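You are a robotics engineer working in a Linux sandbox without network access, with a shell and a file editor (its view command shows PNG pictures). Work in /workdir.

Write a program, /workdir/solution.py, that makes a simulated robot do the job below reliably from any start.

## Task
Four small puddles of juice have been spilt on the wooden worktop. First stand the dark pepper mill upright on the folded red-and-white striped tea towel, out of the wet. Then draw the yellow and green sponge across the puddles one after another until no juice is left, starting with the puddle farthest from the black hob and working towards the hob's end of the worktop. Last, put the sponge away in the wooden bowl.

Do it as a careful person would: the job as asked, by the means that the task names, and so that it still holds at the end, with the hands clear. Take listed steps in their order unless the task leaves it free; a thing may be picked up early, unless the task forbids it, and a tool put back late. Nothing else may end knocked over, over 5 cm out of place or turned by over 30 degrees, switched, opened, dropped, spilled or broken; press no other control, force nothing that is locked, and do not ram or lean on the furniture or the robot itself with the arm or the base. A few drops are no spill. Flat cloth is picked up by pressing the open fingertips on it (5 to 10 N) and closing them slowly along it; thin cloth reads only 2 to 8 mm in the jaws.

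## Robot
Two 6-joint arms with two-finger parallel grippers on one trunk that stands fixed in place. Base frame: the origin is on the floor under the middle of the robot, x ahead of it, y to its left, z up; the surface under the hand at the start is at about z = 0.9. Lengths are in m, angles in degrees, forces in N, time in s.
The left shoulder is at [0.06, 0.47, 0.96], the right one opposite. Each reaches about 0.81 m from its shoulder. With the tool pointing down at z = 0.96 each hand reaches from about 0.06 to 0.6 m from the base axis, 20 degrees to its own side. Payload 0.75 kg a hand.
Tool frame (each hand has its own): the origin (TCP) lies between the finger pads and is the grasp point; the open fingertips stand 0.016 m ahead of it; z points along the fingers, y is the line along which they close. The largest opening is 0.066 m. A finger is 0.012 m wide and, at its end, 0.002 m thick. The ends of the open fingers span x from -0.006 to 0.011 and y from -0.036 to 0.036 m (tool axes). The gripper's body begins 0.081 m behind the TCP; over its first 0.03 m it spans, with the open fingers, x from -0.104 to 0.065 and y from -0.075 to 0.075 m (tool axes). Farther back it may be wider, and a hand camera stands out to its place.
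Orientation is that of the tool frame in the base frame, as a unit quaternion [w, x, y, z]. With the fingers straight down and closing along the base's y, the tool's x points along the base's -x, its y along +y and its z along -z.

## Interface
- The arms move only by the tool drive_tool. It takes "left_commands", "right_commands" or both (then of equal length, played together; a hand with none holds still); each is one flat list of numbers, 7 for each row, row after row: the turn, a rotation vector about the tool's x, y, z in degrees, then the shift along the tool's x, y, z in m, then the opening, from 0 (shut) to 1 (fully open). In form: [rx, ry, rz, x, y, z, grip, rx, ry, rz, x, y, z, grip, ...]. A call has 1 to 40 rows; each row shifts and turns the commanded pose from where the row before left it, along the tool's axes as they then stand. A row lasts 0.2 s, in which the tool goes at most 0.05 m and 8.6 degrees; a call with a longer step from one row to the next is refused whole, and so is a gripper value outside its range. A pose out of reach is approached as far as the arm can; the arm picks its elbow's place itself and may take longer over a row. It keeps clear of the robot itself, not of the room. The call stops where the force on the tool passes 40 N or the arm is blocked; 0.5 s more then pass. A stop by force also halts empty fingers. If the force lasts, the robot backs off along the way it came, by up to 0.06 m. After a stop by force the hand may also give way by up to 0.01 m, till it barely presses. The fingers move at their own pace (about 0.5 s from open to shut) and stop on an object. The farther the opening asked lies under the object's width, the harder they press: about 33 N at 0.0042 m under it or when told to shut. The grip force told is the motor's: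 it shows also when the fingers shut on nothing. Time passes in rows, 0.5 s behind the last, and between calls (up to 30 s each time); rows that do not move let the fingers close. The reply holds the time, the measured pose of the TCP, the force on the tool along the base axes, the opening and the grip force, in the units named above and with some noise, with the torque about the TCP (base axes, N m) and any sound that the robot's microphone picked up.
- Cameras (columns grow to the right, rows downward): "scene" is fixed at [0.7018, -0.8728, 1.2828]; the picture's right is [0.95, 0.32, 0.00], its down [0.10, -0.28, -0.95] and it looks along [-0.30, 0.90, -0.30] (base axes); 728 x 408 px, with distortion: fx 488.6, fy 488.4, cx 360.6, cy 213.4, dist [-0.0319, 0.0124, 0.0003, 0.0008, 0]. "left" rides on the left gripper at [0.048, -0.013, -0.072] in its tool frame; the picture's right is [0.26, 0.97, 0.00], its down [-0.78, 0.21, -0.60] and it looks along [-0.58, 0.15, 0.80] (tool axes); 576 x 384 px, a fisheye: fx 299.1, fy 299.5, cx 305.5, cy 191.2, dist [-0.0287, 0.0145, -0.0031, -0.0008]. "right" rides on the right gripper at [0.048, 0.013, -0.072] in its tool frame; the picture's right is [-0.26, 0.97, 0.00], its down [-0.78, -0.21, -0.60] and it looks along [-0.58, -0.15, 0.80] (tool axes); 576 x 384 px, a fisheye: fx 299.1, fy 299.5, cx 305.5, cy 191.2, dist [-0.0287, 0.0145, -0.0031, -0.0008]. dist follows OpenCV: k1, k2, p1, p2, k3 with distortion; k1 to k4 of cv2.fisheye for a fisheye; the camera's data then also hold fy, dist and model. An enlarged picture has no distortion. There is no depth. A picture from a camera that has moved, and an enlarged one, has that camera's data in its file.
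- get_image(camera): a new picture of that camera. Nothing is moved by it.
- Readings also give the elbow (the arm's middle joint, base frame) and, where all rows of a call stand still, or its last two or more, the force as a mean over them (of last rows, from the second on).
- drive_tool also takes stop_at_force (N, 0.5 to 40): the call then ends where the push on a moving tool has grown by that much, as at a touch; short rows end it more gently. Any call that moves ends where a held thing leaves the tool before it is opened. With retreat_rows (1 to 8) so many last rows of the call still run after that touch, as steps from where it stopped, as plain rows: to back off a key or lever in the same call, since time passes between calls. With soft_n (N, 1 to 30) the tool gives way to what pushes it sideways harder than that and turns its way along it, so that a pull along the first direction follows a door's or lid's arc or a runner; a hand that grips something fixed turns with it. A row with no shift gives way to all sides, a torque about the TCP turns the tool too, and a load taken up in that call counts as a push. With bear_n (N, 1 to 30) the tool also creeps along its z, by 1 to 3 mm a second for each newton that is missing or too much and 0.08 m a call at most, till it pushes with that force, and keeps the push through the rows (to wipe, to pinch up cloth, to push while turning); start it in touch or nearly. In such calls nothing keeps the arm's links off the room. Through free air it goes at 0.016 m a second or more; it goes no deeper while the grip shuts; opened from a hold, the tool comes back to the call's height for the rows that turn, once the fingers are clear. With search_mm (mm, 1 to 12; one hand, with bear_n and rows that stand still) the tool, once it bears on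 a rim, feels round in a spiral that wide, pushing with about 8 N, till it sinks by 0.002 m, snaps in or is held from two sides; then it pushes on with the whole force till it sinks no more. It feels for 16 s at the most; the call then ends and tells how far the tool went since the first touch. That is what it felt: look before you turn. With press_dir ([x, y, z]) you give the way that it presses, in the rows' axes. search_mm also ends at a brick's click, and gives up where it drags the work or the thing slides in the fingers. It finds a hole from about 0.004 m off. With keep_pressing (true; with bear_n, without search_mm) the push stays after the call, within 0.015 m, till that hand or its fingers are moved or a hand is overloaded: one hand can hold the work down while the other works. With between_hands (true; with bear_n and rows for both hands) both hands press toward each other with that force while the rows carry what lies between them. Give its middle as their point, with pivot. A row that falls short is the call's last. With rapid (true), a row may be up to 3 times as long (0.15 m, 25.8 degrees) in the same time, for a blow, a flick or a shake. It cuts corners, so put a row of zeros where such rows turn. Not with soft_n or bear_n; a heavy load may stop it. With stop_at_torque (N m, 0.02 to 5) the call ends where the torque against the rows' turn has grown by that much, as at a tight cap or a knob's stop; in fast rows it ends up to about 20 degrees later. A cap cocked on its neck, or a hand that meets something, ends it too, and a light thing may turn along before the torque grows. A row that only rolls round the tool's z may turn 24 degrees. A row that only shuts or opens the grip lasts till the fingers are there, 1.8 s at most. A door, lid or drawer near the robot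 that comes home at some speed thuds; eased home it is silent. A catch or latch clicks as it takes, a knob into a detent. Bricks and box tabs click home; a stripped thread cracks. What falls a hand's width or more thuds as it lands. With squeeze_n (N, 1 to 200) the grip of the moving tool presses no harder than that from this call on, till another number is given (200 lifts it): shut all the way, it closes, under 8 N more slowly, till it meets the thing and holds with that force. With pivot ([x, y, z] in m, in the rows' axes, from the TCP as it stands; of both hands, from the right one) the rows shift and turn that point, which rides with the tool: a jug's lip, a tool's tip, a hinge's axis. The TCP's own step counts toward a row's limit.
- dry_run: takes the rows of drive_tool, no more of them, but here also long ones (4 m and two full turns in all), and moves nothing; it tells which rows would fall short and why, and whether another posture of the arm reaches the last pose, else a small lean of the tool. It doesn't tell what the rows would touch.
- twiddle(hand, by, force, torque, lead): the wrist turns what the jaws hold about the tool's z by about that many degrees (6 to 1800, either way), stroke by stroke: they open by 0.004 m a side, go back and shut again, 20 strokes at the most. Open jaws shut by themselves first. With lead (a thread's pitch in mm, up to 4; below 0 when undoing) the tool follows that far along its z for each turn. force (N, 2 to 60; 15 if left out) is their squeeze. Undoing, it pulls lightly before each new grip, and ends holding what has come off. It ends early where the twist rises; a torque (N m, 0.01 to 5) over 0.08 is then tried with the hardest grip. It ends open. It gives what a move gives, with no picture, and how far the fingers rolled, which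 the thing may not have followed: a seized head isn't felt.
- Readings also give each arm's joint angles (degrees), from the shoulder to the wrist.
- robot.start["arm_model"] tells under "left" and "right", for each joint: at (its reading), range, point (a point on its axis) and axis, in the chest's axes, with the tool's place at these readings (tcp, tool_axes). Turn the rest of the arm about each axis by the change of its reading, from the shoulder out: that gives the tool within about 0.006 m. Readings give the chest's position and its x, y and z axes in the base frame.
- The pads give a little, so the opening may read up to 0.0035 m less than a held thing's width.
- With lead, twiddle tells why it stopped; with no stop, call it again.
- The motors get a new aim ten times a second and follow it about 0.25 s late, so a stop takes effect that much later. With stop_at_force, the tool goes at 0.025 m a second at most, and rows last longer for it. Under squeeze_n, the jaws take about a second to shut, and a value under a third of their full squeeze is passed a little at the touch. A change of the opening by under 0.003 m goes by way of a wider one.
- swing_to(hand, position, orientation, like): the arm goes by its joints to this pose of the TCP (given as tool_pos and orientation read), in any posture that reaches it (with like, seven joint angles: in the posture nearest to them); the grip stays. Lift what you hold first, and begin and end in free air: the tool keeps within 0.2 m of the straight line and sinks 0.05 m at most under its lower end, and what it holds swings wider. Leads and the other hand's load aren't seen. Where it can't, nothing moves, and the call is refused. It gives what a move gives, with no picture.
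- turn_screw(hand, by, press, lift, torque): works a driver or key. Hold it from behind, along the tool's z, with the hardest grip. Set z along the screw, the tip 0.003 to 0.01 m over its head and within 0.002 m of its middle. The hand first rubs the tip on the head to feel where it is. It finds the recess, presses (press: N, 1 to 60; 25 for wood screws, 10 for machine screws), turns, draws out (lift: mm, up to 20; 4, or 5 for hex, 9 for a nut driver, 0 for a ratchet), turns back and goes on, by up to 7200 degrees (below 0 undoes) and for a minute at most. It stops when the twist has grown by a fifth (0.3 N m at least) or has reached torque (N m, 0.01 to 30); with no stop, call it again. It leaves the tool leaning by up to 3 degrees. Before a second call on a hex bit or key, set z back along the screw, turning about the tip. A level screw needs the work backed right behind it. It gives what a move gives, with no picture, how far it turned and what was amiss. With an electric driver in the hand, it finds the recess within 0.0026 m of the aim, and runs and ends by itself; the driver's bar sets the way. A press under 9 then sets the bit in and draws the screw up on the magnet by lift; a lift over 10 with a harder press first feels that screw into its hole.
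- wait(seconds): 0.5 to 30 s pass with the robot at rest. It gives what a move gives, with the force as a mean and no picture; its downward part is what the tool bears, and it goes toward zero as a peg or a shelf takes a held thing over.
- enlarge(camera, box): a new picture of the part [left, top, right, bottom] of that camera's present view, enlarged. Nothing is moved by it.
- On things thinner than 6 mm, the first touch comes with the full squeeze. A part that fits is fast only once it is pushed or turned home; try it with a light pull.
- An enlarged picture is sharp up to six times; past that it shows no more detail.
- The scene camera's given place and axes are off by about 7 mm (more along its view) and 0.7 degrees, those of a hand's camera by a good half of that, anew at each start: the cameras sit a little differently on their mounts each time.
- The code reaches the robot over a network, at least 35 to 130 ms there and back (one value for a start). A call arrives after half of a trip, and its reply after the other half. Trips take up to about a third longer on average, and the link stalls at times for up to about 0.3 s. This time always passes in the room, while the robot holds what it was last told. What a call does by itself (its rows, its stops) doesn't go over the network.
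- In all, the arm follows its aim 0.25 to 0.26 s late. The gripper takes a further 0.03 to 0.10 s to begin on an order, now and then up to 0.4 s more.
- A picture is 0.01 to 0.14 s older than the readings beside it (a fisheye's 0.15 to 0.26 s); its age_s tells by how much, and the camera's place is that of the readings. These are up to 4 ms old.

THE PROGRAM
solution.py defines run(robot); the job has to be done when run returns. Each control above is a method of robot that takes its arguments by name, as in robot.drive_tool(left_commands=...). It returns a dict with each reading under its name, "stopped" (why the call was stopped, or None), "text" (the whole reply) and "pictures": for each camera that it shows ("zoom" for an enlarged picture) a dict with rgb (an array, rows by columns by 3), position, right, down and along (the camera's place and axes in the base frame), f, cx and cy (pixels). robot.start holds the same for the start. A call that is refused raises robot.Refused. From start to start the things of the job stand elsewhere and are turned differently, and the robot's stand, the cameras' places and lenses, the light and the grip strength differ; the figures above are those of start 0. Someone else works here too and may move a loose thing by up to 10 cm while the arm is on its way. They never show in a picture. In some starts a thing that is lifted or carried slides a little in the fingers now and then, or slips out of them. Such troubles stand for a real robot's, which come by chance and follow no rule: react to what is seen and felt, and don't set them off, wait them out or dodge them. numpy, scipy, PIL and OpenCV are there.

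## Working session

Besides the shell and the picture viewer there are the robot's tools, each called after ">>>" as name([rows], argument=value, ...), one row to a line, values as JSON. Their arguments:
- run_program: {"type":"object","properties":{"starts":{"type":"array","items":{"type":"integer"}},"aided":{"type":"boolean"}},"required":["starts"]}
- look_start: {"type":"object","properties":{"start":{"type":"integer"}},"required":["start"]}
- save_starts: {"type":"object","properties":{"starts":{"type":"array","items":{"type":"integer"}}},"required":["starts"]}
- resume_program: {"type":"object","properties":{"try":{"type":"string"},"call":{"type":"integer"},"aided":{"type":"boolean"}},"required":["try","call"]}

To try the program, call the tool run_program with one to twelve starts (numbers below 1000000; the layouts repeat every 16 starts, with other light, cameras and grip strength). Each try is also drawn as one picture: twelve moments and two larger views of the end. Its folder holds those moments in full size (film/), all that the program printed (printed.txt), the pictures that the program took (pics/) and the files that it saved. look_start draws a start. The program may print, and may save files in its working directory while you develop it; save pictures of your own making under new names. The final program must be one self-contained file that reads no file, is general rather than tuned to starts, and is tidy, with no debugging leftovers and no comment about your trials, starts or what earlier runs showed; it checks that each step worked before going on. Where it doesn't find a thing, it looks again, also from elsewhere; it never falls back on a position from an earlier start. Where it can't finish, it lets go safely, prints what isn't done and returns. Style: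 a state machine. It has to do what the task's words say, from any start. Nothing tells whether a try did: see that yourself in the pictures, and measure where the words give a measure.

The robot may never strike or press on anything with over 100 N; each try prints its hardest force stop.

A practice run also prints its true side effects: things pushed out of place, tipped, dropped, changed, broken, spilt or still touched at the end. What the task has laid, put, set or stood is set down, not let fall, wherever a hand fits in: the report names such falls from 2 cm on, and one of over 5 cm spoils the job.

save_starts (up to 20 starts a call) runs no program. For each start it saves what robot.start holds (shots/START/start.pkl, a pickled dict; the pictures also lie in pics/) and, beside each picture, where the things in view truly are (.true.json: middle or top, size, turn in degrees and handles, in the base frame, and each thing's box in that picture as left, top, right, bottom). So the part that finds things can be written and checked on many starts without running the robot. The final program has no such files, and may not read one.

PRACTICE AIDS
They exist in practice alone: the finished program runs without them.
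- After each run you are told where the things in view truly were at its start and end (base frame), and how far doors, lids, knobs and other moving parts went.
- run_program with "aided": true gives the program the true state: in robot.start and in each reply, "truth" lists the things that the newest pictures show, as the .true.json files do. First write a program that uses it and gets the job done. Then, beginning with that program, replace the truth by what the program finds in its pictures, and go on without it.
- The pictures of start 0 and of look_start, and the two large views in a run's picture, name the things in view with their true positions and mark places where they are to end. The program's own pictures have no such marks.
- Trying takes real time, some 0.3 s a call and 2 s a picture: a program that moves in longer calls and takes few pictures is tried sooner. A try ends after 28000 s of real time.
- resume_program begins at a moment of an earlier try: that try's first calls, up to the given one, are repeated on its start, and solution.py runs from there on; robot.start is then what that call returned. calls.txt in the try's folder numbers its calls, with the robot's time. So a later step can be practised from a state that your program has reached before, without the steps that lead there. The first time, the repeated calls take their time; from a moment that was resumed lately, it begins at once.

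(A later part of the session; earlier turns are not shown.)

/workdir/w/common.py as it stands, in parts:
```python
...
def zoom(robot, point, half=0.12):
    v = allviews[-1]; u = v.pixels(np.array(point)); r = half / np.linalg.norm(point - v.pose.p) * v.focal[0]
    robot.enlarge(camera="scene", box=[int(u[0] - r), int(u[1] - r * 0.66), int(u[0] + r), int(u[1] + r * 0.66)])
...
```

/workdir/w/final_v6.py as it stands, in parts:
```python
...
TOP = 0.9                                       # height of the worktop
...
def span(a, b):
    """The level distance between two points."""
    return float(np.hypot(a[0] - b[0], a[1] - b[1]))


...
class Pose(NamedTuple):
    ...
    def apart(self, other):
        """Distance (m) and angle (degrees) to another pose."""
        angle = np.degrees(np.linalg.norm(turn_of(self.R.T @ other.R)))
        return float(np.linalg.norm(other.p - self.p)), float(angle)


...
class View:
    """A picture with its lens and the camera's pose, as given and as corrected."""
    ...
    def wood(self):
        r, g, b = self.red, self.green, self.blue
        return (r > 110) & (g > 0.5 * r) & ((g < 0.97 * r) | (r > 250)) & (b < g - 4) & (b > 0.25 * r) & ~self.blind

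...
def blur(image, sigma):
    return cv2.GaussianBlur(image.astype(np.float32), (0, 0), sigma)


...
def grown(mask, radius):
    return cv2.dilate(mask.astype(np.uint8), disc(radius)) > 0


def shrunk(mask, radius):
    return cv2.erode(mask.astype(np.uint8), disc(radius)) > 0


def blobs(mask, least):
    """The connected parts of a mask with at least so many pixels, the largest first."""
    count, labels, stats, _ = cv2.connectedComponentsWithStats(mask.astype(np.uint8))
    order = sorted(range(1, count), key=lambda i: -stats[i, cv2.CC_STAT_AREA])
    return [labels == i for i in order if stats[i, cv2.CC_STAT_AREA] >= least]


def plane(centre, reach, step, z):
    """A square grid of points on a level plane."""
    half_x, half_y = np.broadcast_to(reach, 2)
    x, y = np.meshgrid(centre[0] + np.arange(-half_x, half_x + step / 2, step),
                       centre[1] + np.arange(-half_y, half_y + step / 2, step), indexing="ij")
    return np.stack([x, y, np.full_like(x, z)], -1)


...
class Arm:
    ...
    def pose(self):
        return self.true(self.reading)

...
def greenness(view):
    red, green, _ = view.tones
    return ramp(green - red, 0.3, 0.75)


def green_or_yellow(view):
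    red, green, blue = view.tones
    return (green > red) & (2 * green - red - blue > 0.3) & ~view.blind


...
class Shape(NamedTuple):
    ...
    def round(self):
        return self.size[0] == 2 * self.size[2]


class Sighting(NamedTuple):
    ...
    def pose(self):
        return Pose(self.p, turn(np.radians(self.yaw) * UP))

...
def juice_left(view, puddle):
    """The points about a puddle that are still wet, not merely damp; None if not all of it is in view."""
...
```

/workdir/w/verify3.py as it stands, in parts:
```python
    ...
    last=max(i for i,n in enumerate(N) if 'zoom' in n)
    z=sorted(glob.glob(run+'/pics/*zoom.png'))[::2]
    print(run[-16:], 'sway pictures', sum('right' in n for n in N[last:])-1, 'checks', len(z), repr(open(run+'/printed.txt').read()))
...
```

View /workdir/w/a.png

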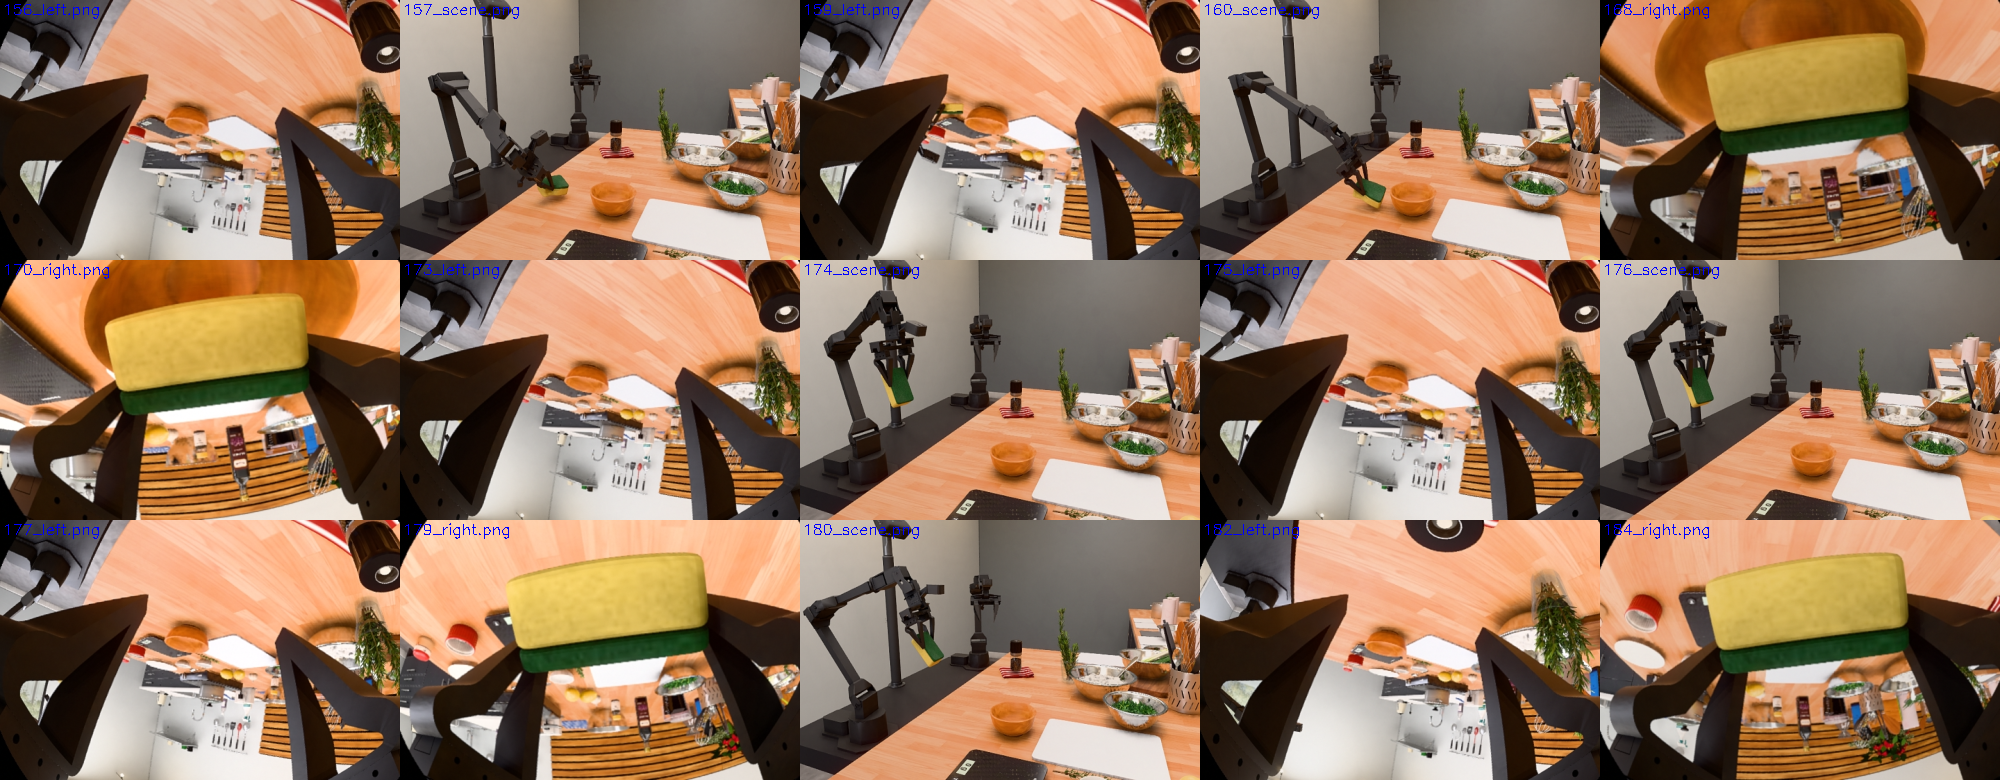

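View /workdir/w/b.png

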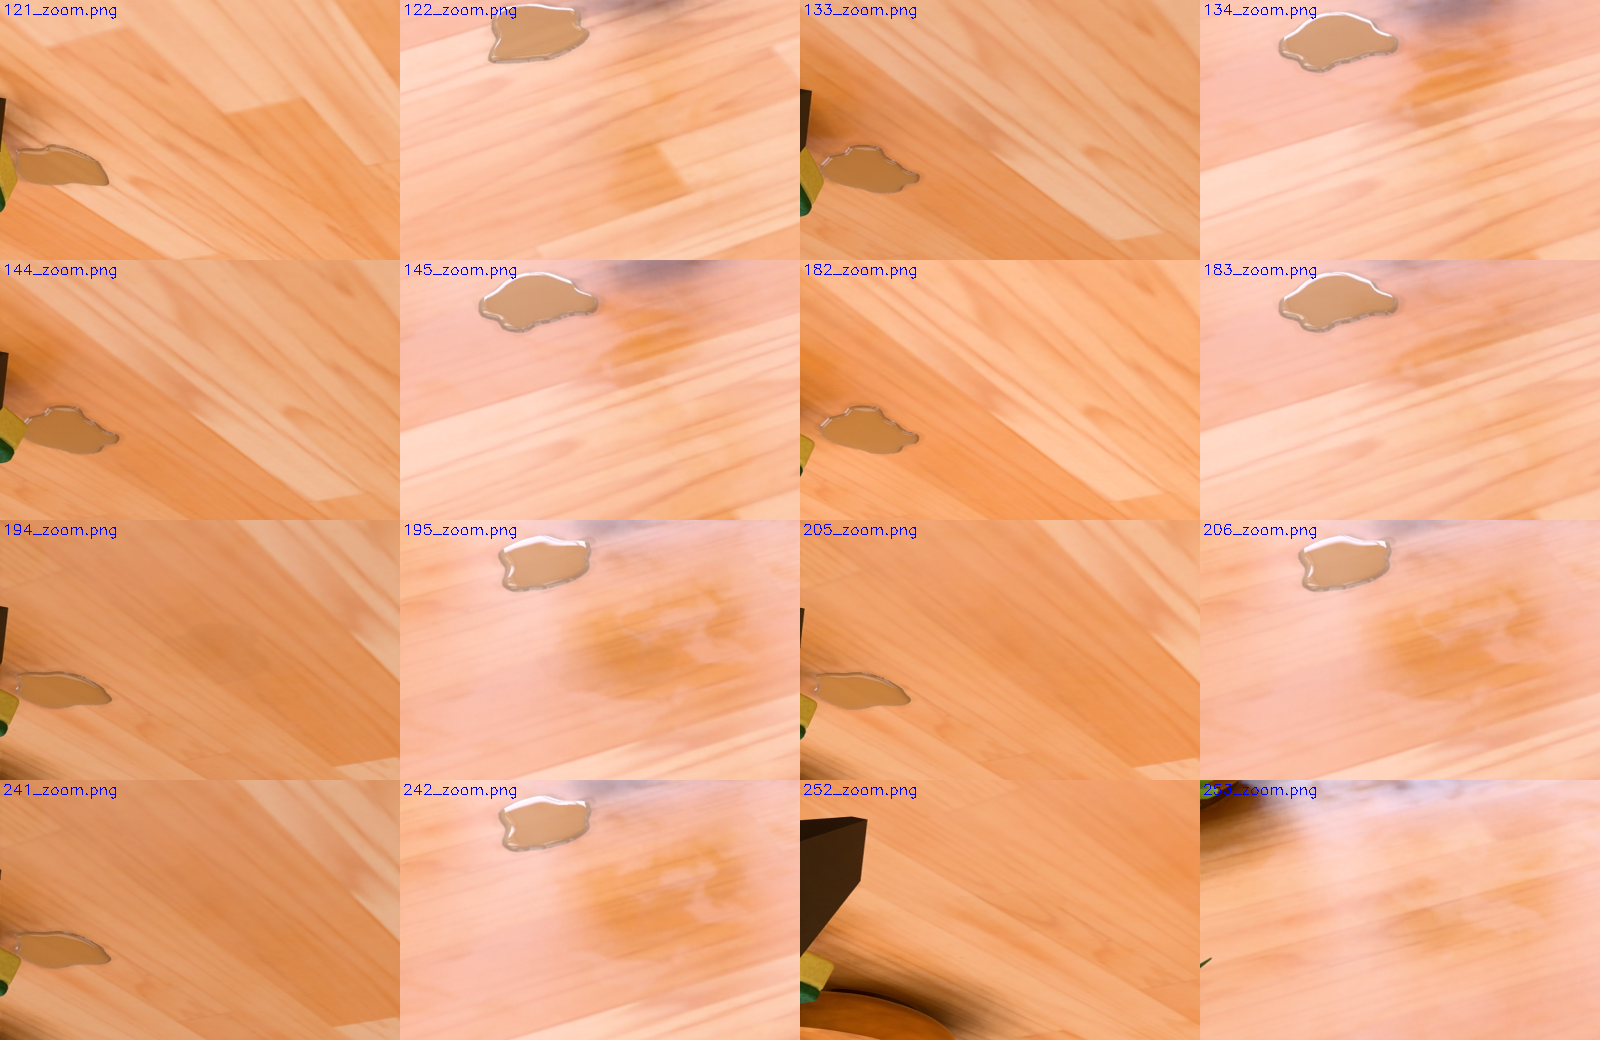

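```bash
cd /workdir; ls runs/*/log.pkl 2>/dev/null | wc -l; ls runs/*/log.pkl | cut -c6-8 | uniq -c | tr '\n' ' '; grep -l loosen runs/*/notes.txt | tr '\n' ' '; cat > w/t_sw.py <<'EOF'
import sys,glob,json,cv2,numpy as np,os
sys.path.insert(0,'/workdir/w')
from final_v6 import *
def load(p):
    d=json.load(open(p[:-4]+'.json')); d['rgb']=cv2.imread(p)[...,::-1]; return View(d)
V=[load(f'/workdir/runs/071_start21608/pics/{n}_right.png') for n in (168,170)]
T=[]
for v in V:
    w=v.wood(); print([np.median(c[w]) for c in (v.red,v.green,v.blue)], v.rgb[120,300], v.rgb[195,300], [t[120,300] for t in v.tones])
    m=green_or_yellow(v); print(m.sum())
    T.append(np.hstack([v.rgb[...,::-1],np.dstack([m*255,greenness(v)*255,m*255]).astype(np.uint8)]))
cv2.imwrite('/workdir/w/a.png',np.vstack(T))
EOF
python3 w/t_sw.py
```

```text
160
      4 003       2 004       5 006       3 007       1 008       2 009       1 010       2 011       2 012       3 013       2 014       4 015       4 016       3 017       8 018       3 019       1 020       8 021       4 025       3 026       3 027       3 028       4 029       5 030       5 031       4 032       4 034       4 035       4 036       3 037       1 038       1 039       8 040       7 041       8 047       8 048       2 051       2 052       6 053       5 054       8 061 runs/061_start5018/notes.txt runs/066_start512006/notes.txt [np.float32(198.50223), np.float32(151.47565), np.float32(76.61061)] [190 155  65] [25 53 20] [np.float32(-0.03825889), np.float32(0.026808089), np.float32(-0.15312806)]
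16174
[np.float32(232.28322), np.float32(177.47473), np.float32(89.57093)] [221 178  75] [33 65 27] [np.float32(-0.048078325), np.float32(0.010546426), np.float32(-0.16620223)]
15052
```

View /workdir/w/a.png

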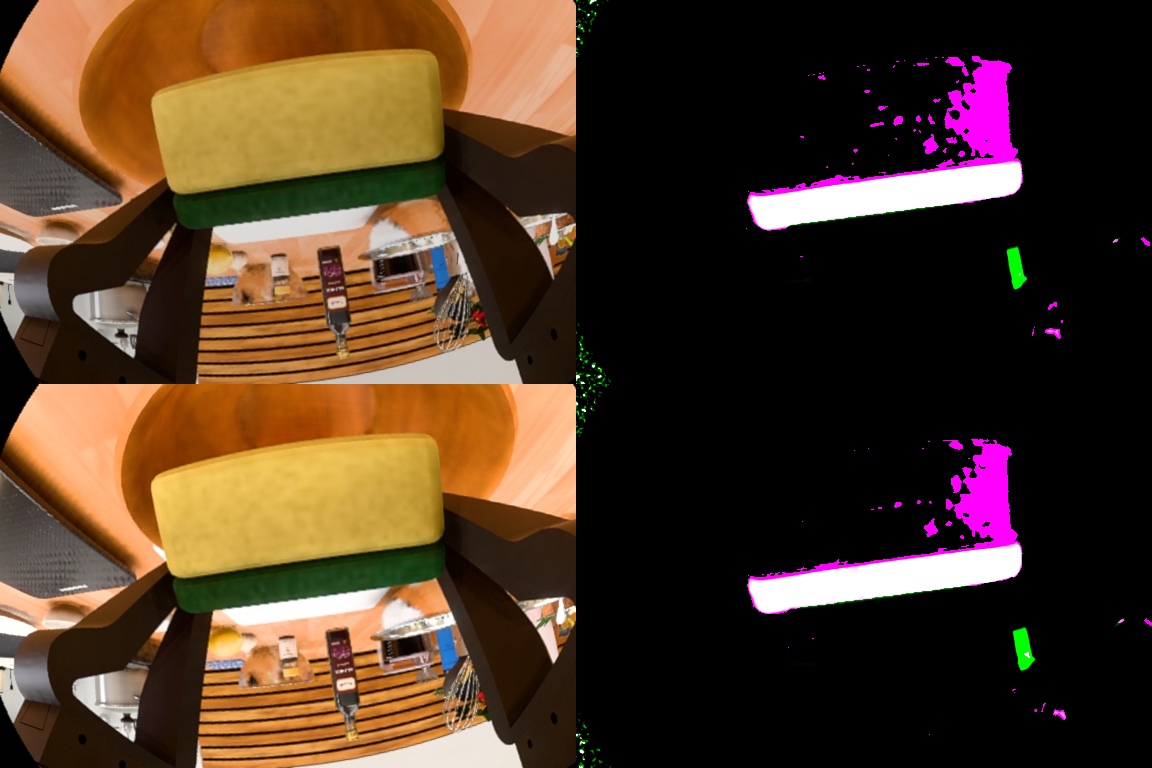

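```bash
cd /workdir; cat > w/t_sw2.py <<'EOF'
import sys,glob,json,cv2,numpy as np,os,pickle
sys.path.insert(0,'/workdir/w')
from final_v6 import *
def loadd(p):
    d=json.load(open(p[:-4]+'.json')); d['rgb']=cv2.imread(p)[...,::-1]; return d
pairs=[]
def scan(name,seq):
    if len(seq)<7: return
    V=[(n,View(d)) for n,d in seq]
    first=[v for n,v in V if n>0][:5]
    light = blur(np.max([v.rgb.max(2) for v in first], 0), 0.6); fing=grown(light < 0.55 * np.percentile(light, 90), 3)
    for i in range(len(V)-1):
        (n,a),(m,b)=V[i],V[i+1]
        d,ang=a.given.apart(b.given)
        if m-n<=4 and 0.012<d<0.027 and ang<3 and abs(a.given.p[2]-b.given.p[2])<0.008:
            pairs.append((name,n,seq[i][1],seq[i+1][1],fing))
for run in sorted(glob.glob('/workdir/runs/0[4-7]*')):
    k=int(os.path.basename(run)[:3])
    if k in (63,64) or k<47: continue
    if os.path.exists(run+'/log.pkl') and k<65:
        D=pickle.load(open(run+'/log.pkl','rb'))
        seq=[(i+1,dict(r['pictures']['right'],rgb=cv2.imdecode(r['pictures']['right']['rgb'],1))) for i,(nm,kk,r) in enumerate(D['log']) if nm=='get_image' and 'right' in r['pictures']]
    else:
        seq=[(int(os.path.basename(p)[:3]),loadd(p)) for p in sorted(glob.glob(run+'/pics/*_right.png'))]
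    scan(os.path.basename(run),seq)
print(len(pairs)); pickle.dump(pairs,open('/tmp/sway.pkl','wb'))
EOF
time python3 w/t_sw2.py
cat > w/t_sw3.py <<'EOF'
import sys,pickle
sys.path.insert(0,'/workdir/w')
from final_v6 import *
P=pickle.load(open('/tmp/sway.pkl','rb'))
def ov(a,b): return (np.sum(a&b)+40)/(np.sum(a|b)+40)
R=[]
for name,n,a,b,f in P:
    V=[View(a),View(b)]
    for v in V: v.blind=f
    old=ov(*(np.any(blobs(shrunk(green_or_yellow(v),2),1)[:1],0) for v in V))
    G=[np.any(blobs(shrunk((greenness(v)>0.5)&green_or_yellow(v),2),1)[:1],0) for v in V]
    R.append((ov(*G),old,name,n,[int(np.sum(g)) for g in G],V))
R.sort(key=lambda r:-r[0])
for r in R[:30]: print(round(r[0],2),round(r[1],2),*r[2:5])
print(np.percentile([r[0] for r in R],[0,25,50,75,90]), 'least green',sorted(min(r[4]) for r in R)[:10])
T=[]
for r in R[:24]:
    t=np.hstack([cv2.resize(v.rgb[...,::-1],(240,160),interpolation=cv2.INTER_AREA) for v in r[5]]); cv2.putText(t,f'{r[2]} {r[3]} g{r[0]:.2f} old{r[1]:.2f}',(2,155),0,0.5,(0,255,255),1); T.append(t)
cv2.imwrite('/workdir/w/a.png',np.vstack([np.hstack(T[i:i+4]) for i in range(0,24,4)]))
EOF
python3 w/t_sw3.py
cat > w/t_j5.py <<'EOF'
import sys,glob,json,os
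sys.path.insert(0,'/workdir/w')
from final_v6 import *
def load(p):
    d=json.load(open(p[:-4]+'.json')); d['rgb']=cv2.imread(p)[...,::-1]; return View(d)
T=[]
for run in sorted(glob.glob('/workdir/runs/06[5789]*')+glob.glob('/workdir/runs/07*')):
    z=sorted(glob.glob(run+'/pics/*zoom.png'))
    if len(z)<=8: continue
    out=[]; mids=[]
    for p in z:
        v=load(p); h,w=v.blind.shape
        ray=v.pose.R@np.array([(w/2-v.centre[0])/v.focal[0],(h/2-v.centre[1])/v.focal[1],1]); m=v.pose.p+ray*(TOP-v.pose.p[2])/ray[2]
        g=plane(m,0.024,0.002,TOP).reshape(-1,3); g=g[np.linalg.norm(g-m,axis=1)<0.023]
        r=juice_left(v,g); out.append(None if r is None else len(r)); mids.append(m)
    print(run[-16:],list(zip(out[::2],out[1::2])))
    for i in range(0,len(z)-2,2):
        if span(mids[i+1],mids[i+3])<0.02 and '880015' not in run:
            t=np.hstack([cv2.resize(cv2.imread(p),(320,210),interpolation=cv2.INTER_AREA) for p in z[i:i+2]]); cv2.putText(t,f'{run[-12:]} {i//2} {out[i:i+2]}',(2,14),0,0.5,(255,0,0),1); T.append(t)
while len(T)%3: T.append(0*T[0])
cv2.imwrite('/workdir/w/b.png',np.vstack([np.hstack(T[i:i+3]) for i in range(0,len(T),3)]))
EOF
python3 w/t_j5.py
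```

```text
155
0.98 0.99 066_start512006 132 [25198, 25147]
0.98 0.65 071_start21608 168 [6154, 6107]
0.98 0.98 066_start512006 130 [25197, 25198]
0.84 0.86 048_start230 110 [13293, 14302]
0.78 0.82 048_start230 112 [14302, 14270]
0.77 0.85 066_start512006 271 [18679, 19580]
0.77 0.85 066_start512006 269 [20562, 18679]
0.71 0.73 071_start21609 185 [37997, 29790]
0.7 0.82 061_start5018 167 [17511, 24361]
0.67 0.66 071_start21609 188 [29790, 32018]
0.67 0.78 061_start5018 165 [25357, 17511]
0.64 0.83 069_start866027 179 [4916, 6347]
0.59 0.6 069_start141431 184 [27248, 25863]
0.58 0.58 047_start238 152 [29872, 27677]
0.58 0.59 070_start730011 176 [26709, 26234]
0.58 0.58 068_start640005 175 [27447, 26669]
0.58 0.58 069_start707116 198 [28154, 27392]
0.57 0.58 071_start880008 169 [31513, 31148]
0.57 0.58 047_start232 148 [30661, 28815]
0.57 0.58 047_start233 163 [29809, 28060]
0.57 0.57 066_start512006 143 [25979, 27216]
0.57 0.58 067_start512014 177 [26006, 25327]
0.57 0.57 047_start234 156 [33092, 30064]
0.57 0.58 069_start271828 189 [23944, 23174]
0.57 0.58 071_start21614 178 [26359, 26245]
0.57 0.57 065_start512002 194 [23189, 22539]
0.57 0.57 067_start512012 183 [29605, 27687]
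0.57 0.57 071_start880009 184 [30237, 28278]
0.56 0.58 071_start880014 181 [24260, 23964]
0.56 0.57 071_start880005 175 [27147, 26783]
[0.11239842 0.50668826 0.53554262 0.55617963 0.57753346] least green [4601, 4916, 4916, 5219, 6107, 6188, 6272, 6374, 6530, 9091]
/065_start512007 [(0, 0), (0, 0), (0, 79), (0, 0), (0, 0)]
/067_start512008 [(0, 40), (0, 0), (0, 0), (0, 0), (0, 44)]
/068_start640002 [(0, 0), (0, 0), (0, 0), (0, 0), (0, 0)]
/070_start730001 [(0, 0), (0, 0), (0, 0), (0, 0), (0, 0)]
/070_start730002 [(0, 0), (0, 0), (0, 28), (0, 0), (0, 458)]
/070_start730003 [(0, 0), (0, 0), (0, 103), (0, 12), (0, None)]
/070_start730006 [(0, 0), (0, 0), (0, 0), (0, 0), (0, 0)]
s/071_start21607 [(0, 0), (0, 0), (0, 12), (0, 0), (0, 0)]
s/071_start21615 [(0, None), (0, 121), (0, 0), (0, 0), (0, 0), (0, 350)]
/071_start880015 [(0, 31), (0, 177), (0, 25), (0, 0), (0, 554), (0, 46), (0, 0), (0, 0)]
real	0m23.002s
user	0m15.557s
sys	0m1.729s
```

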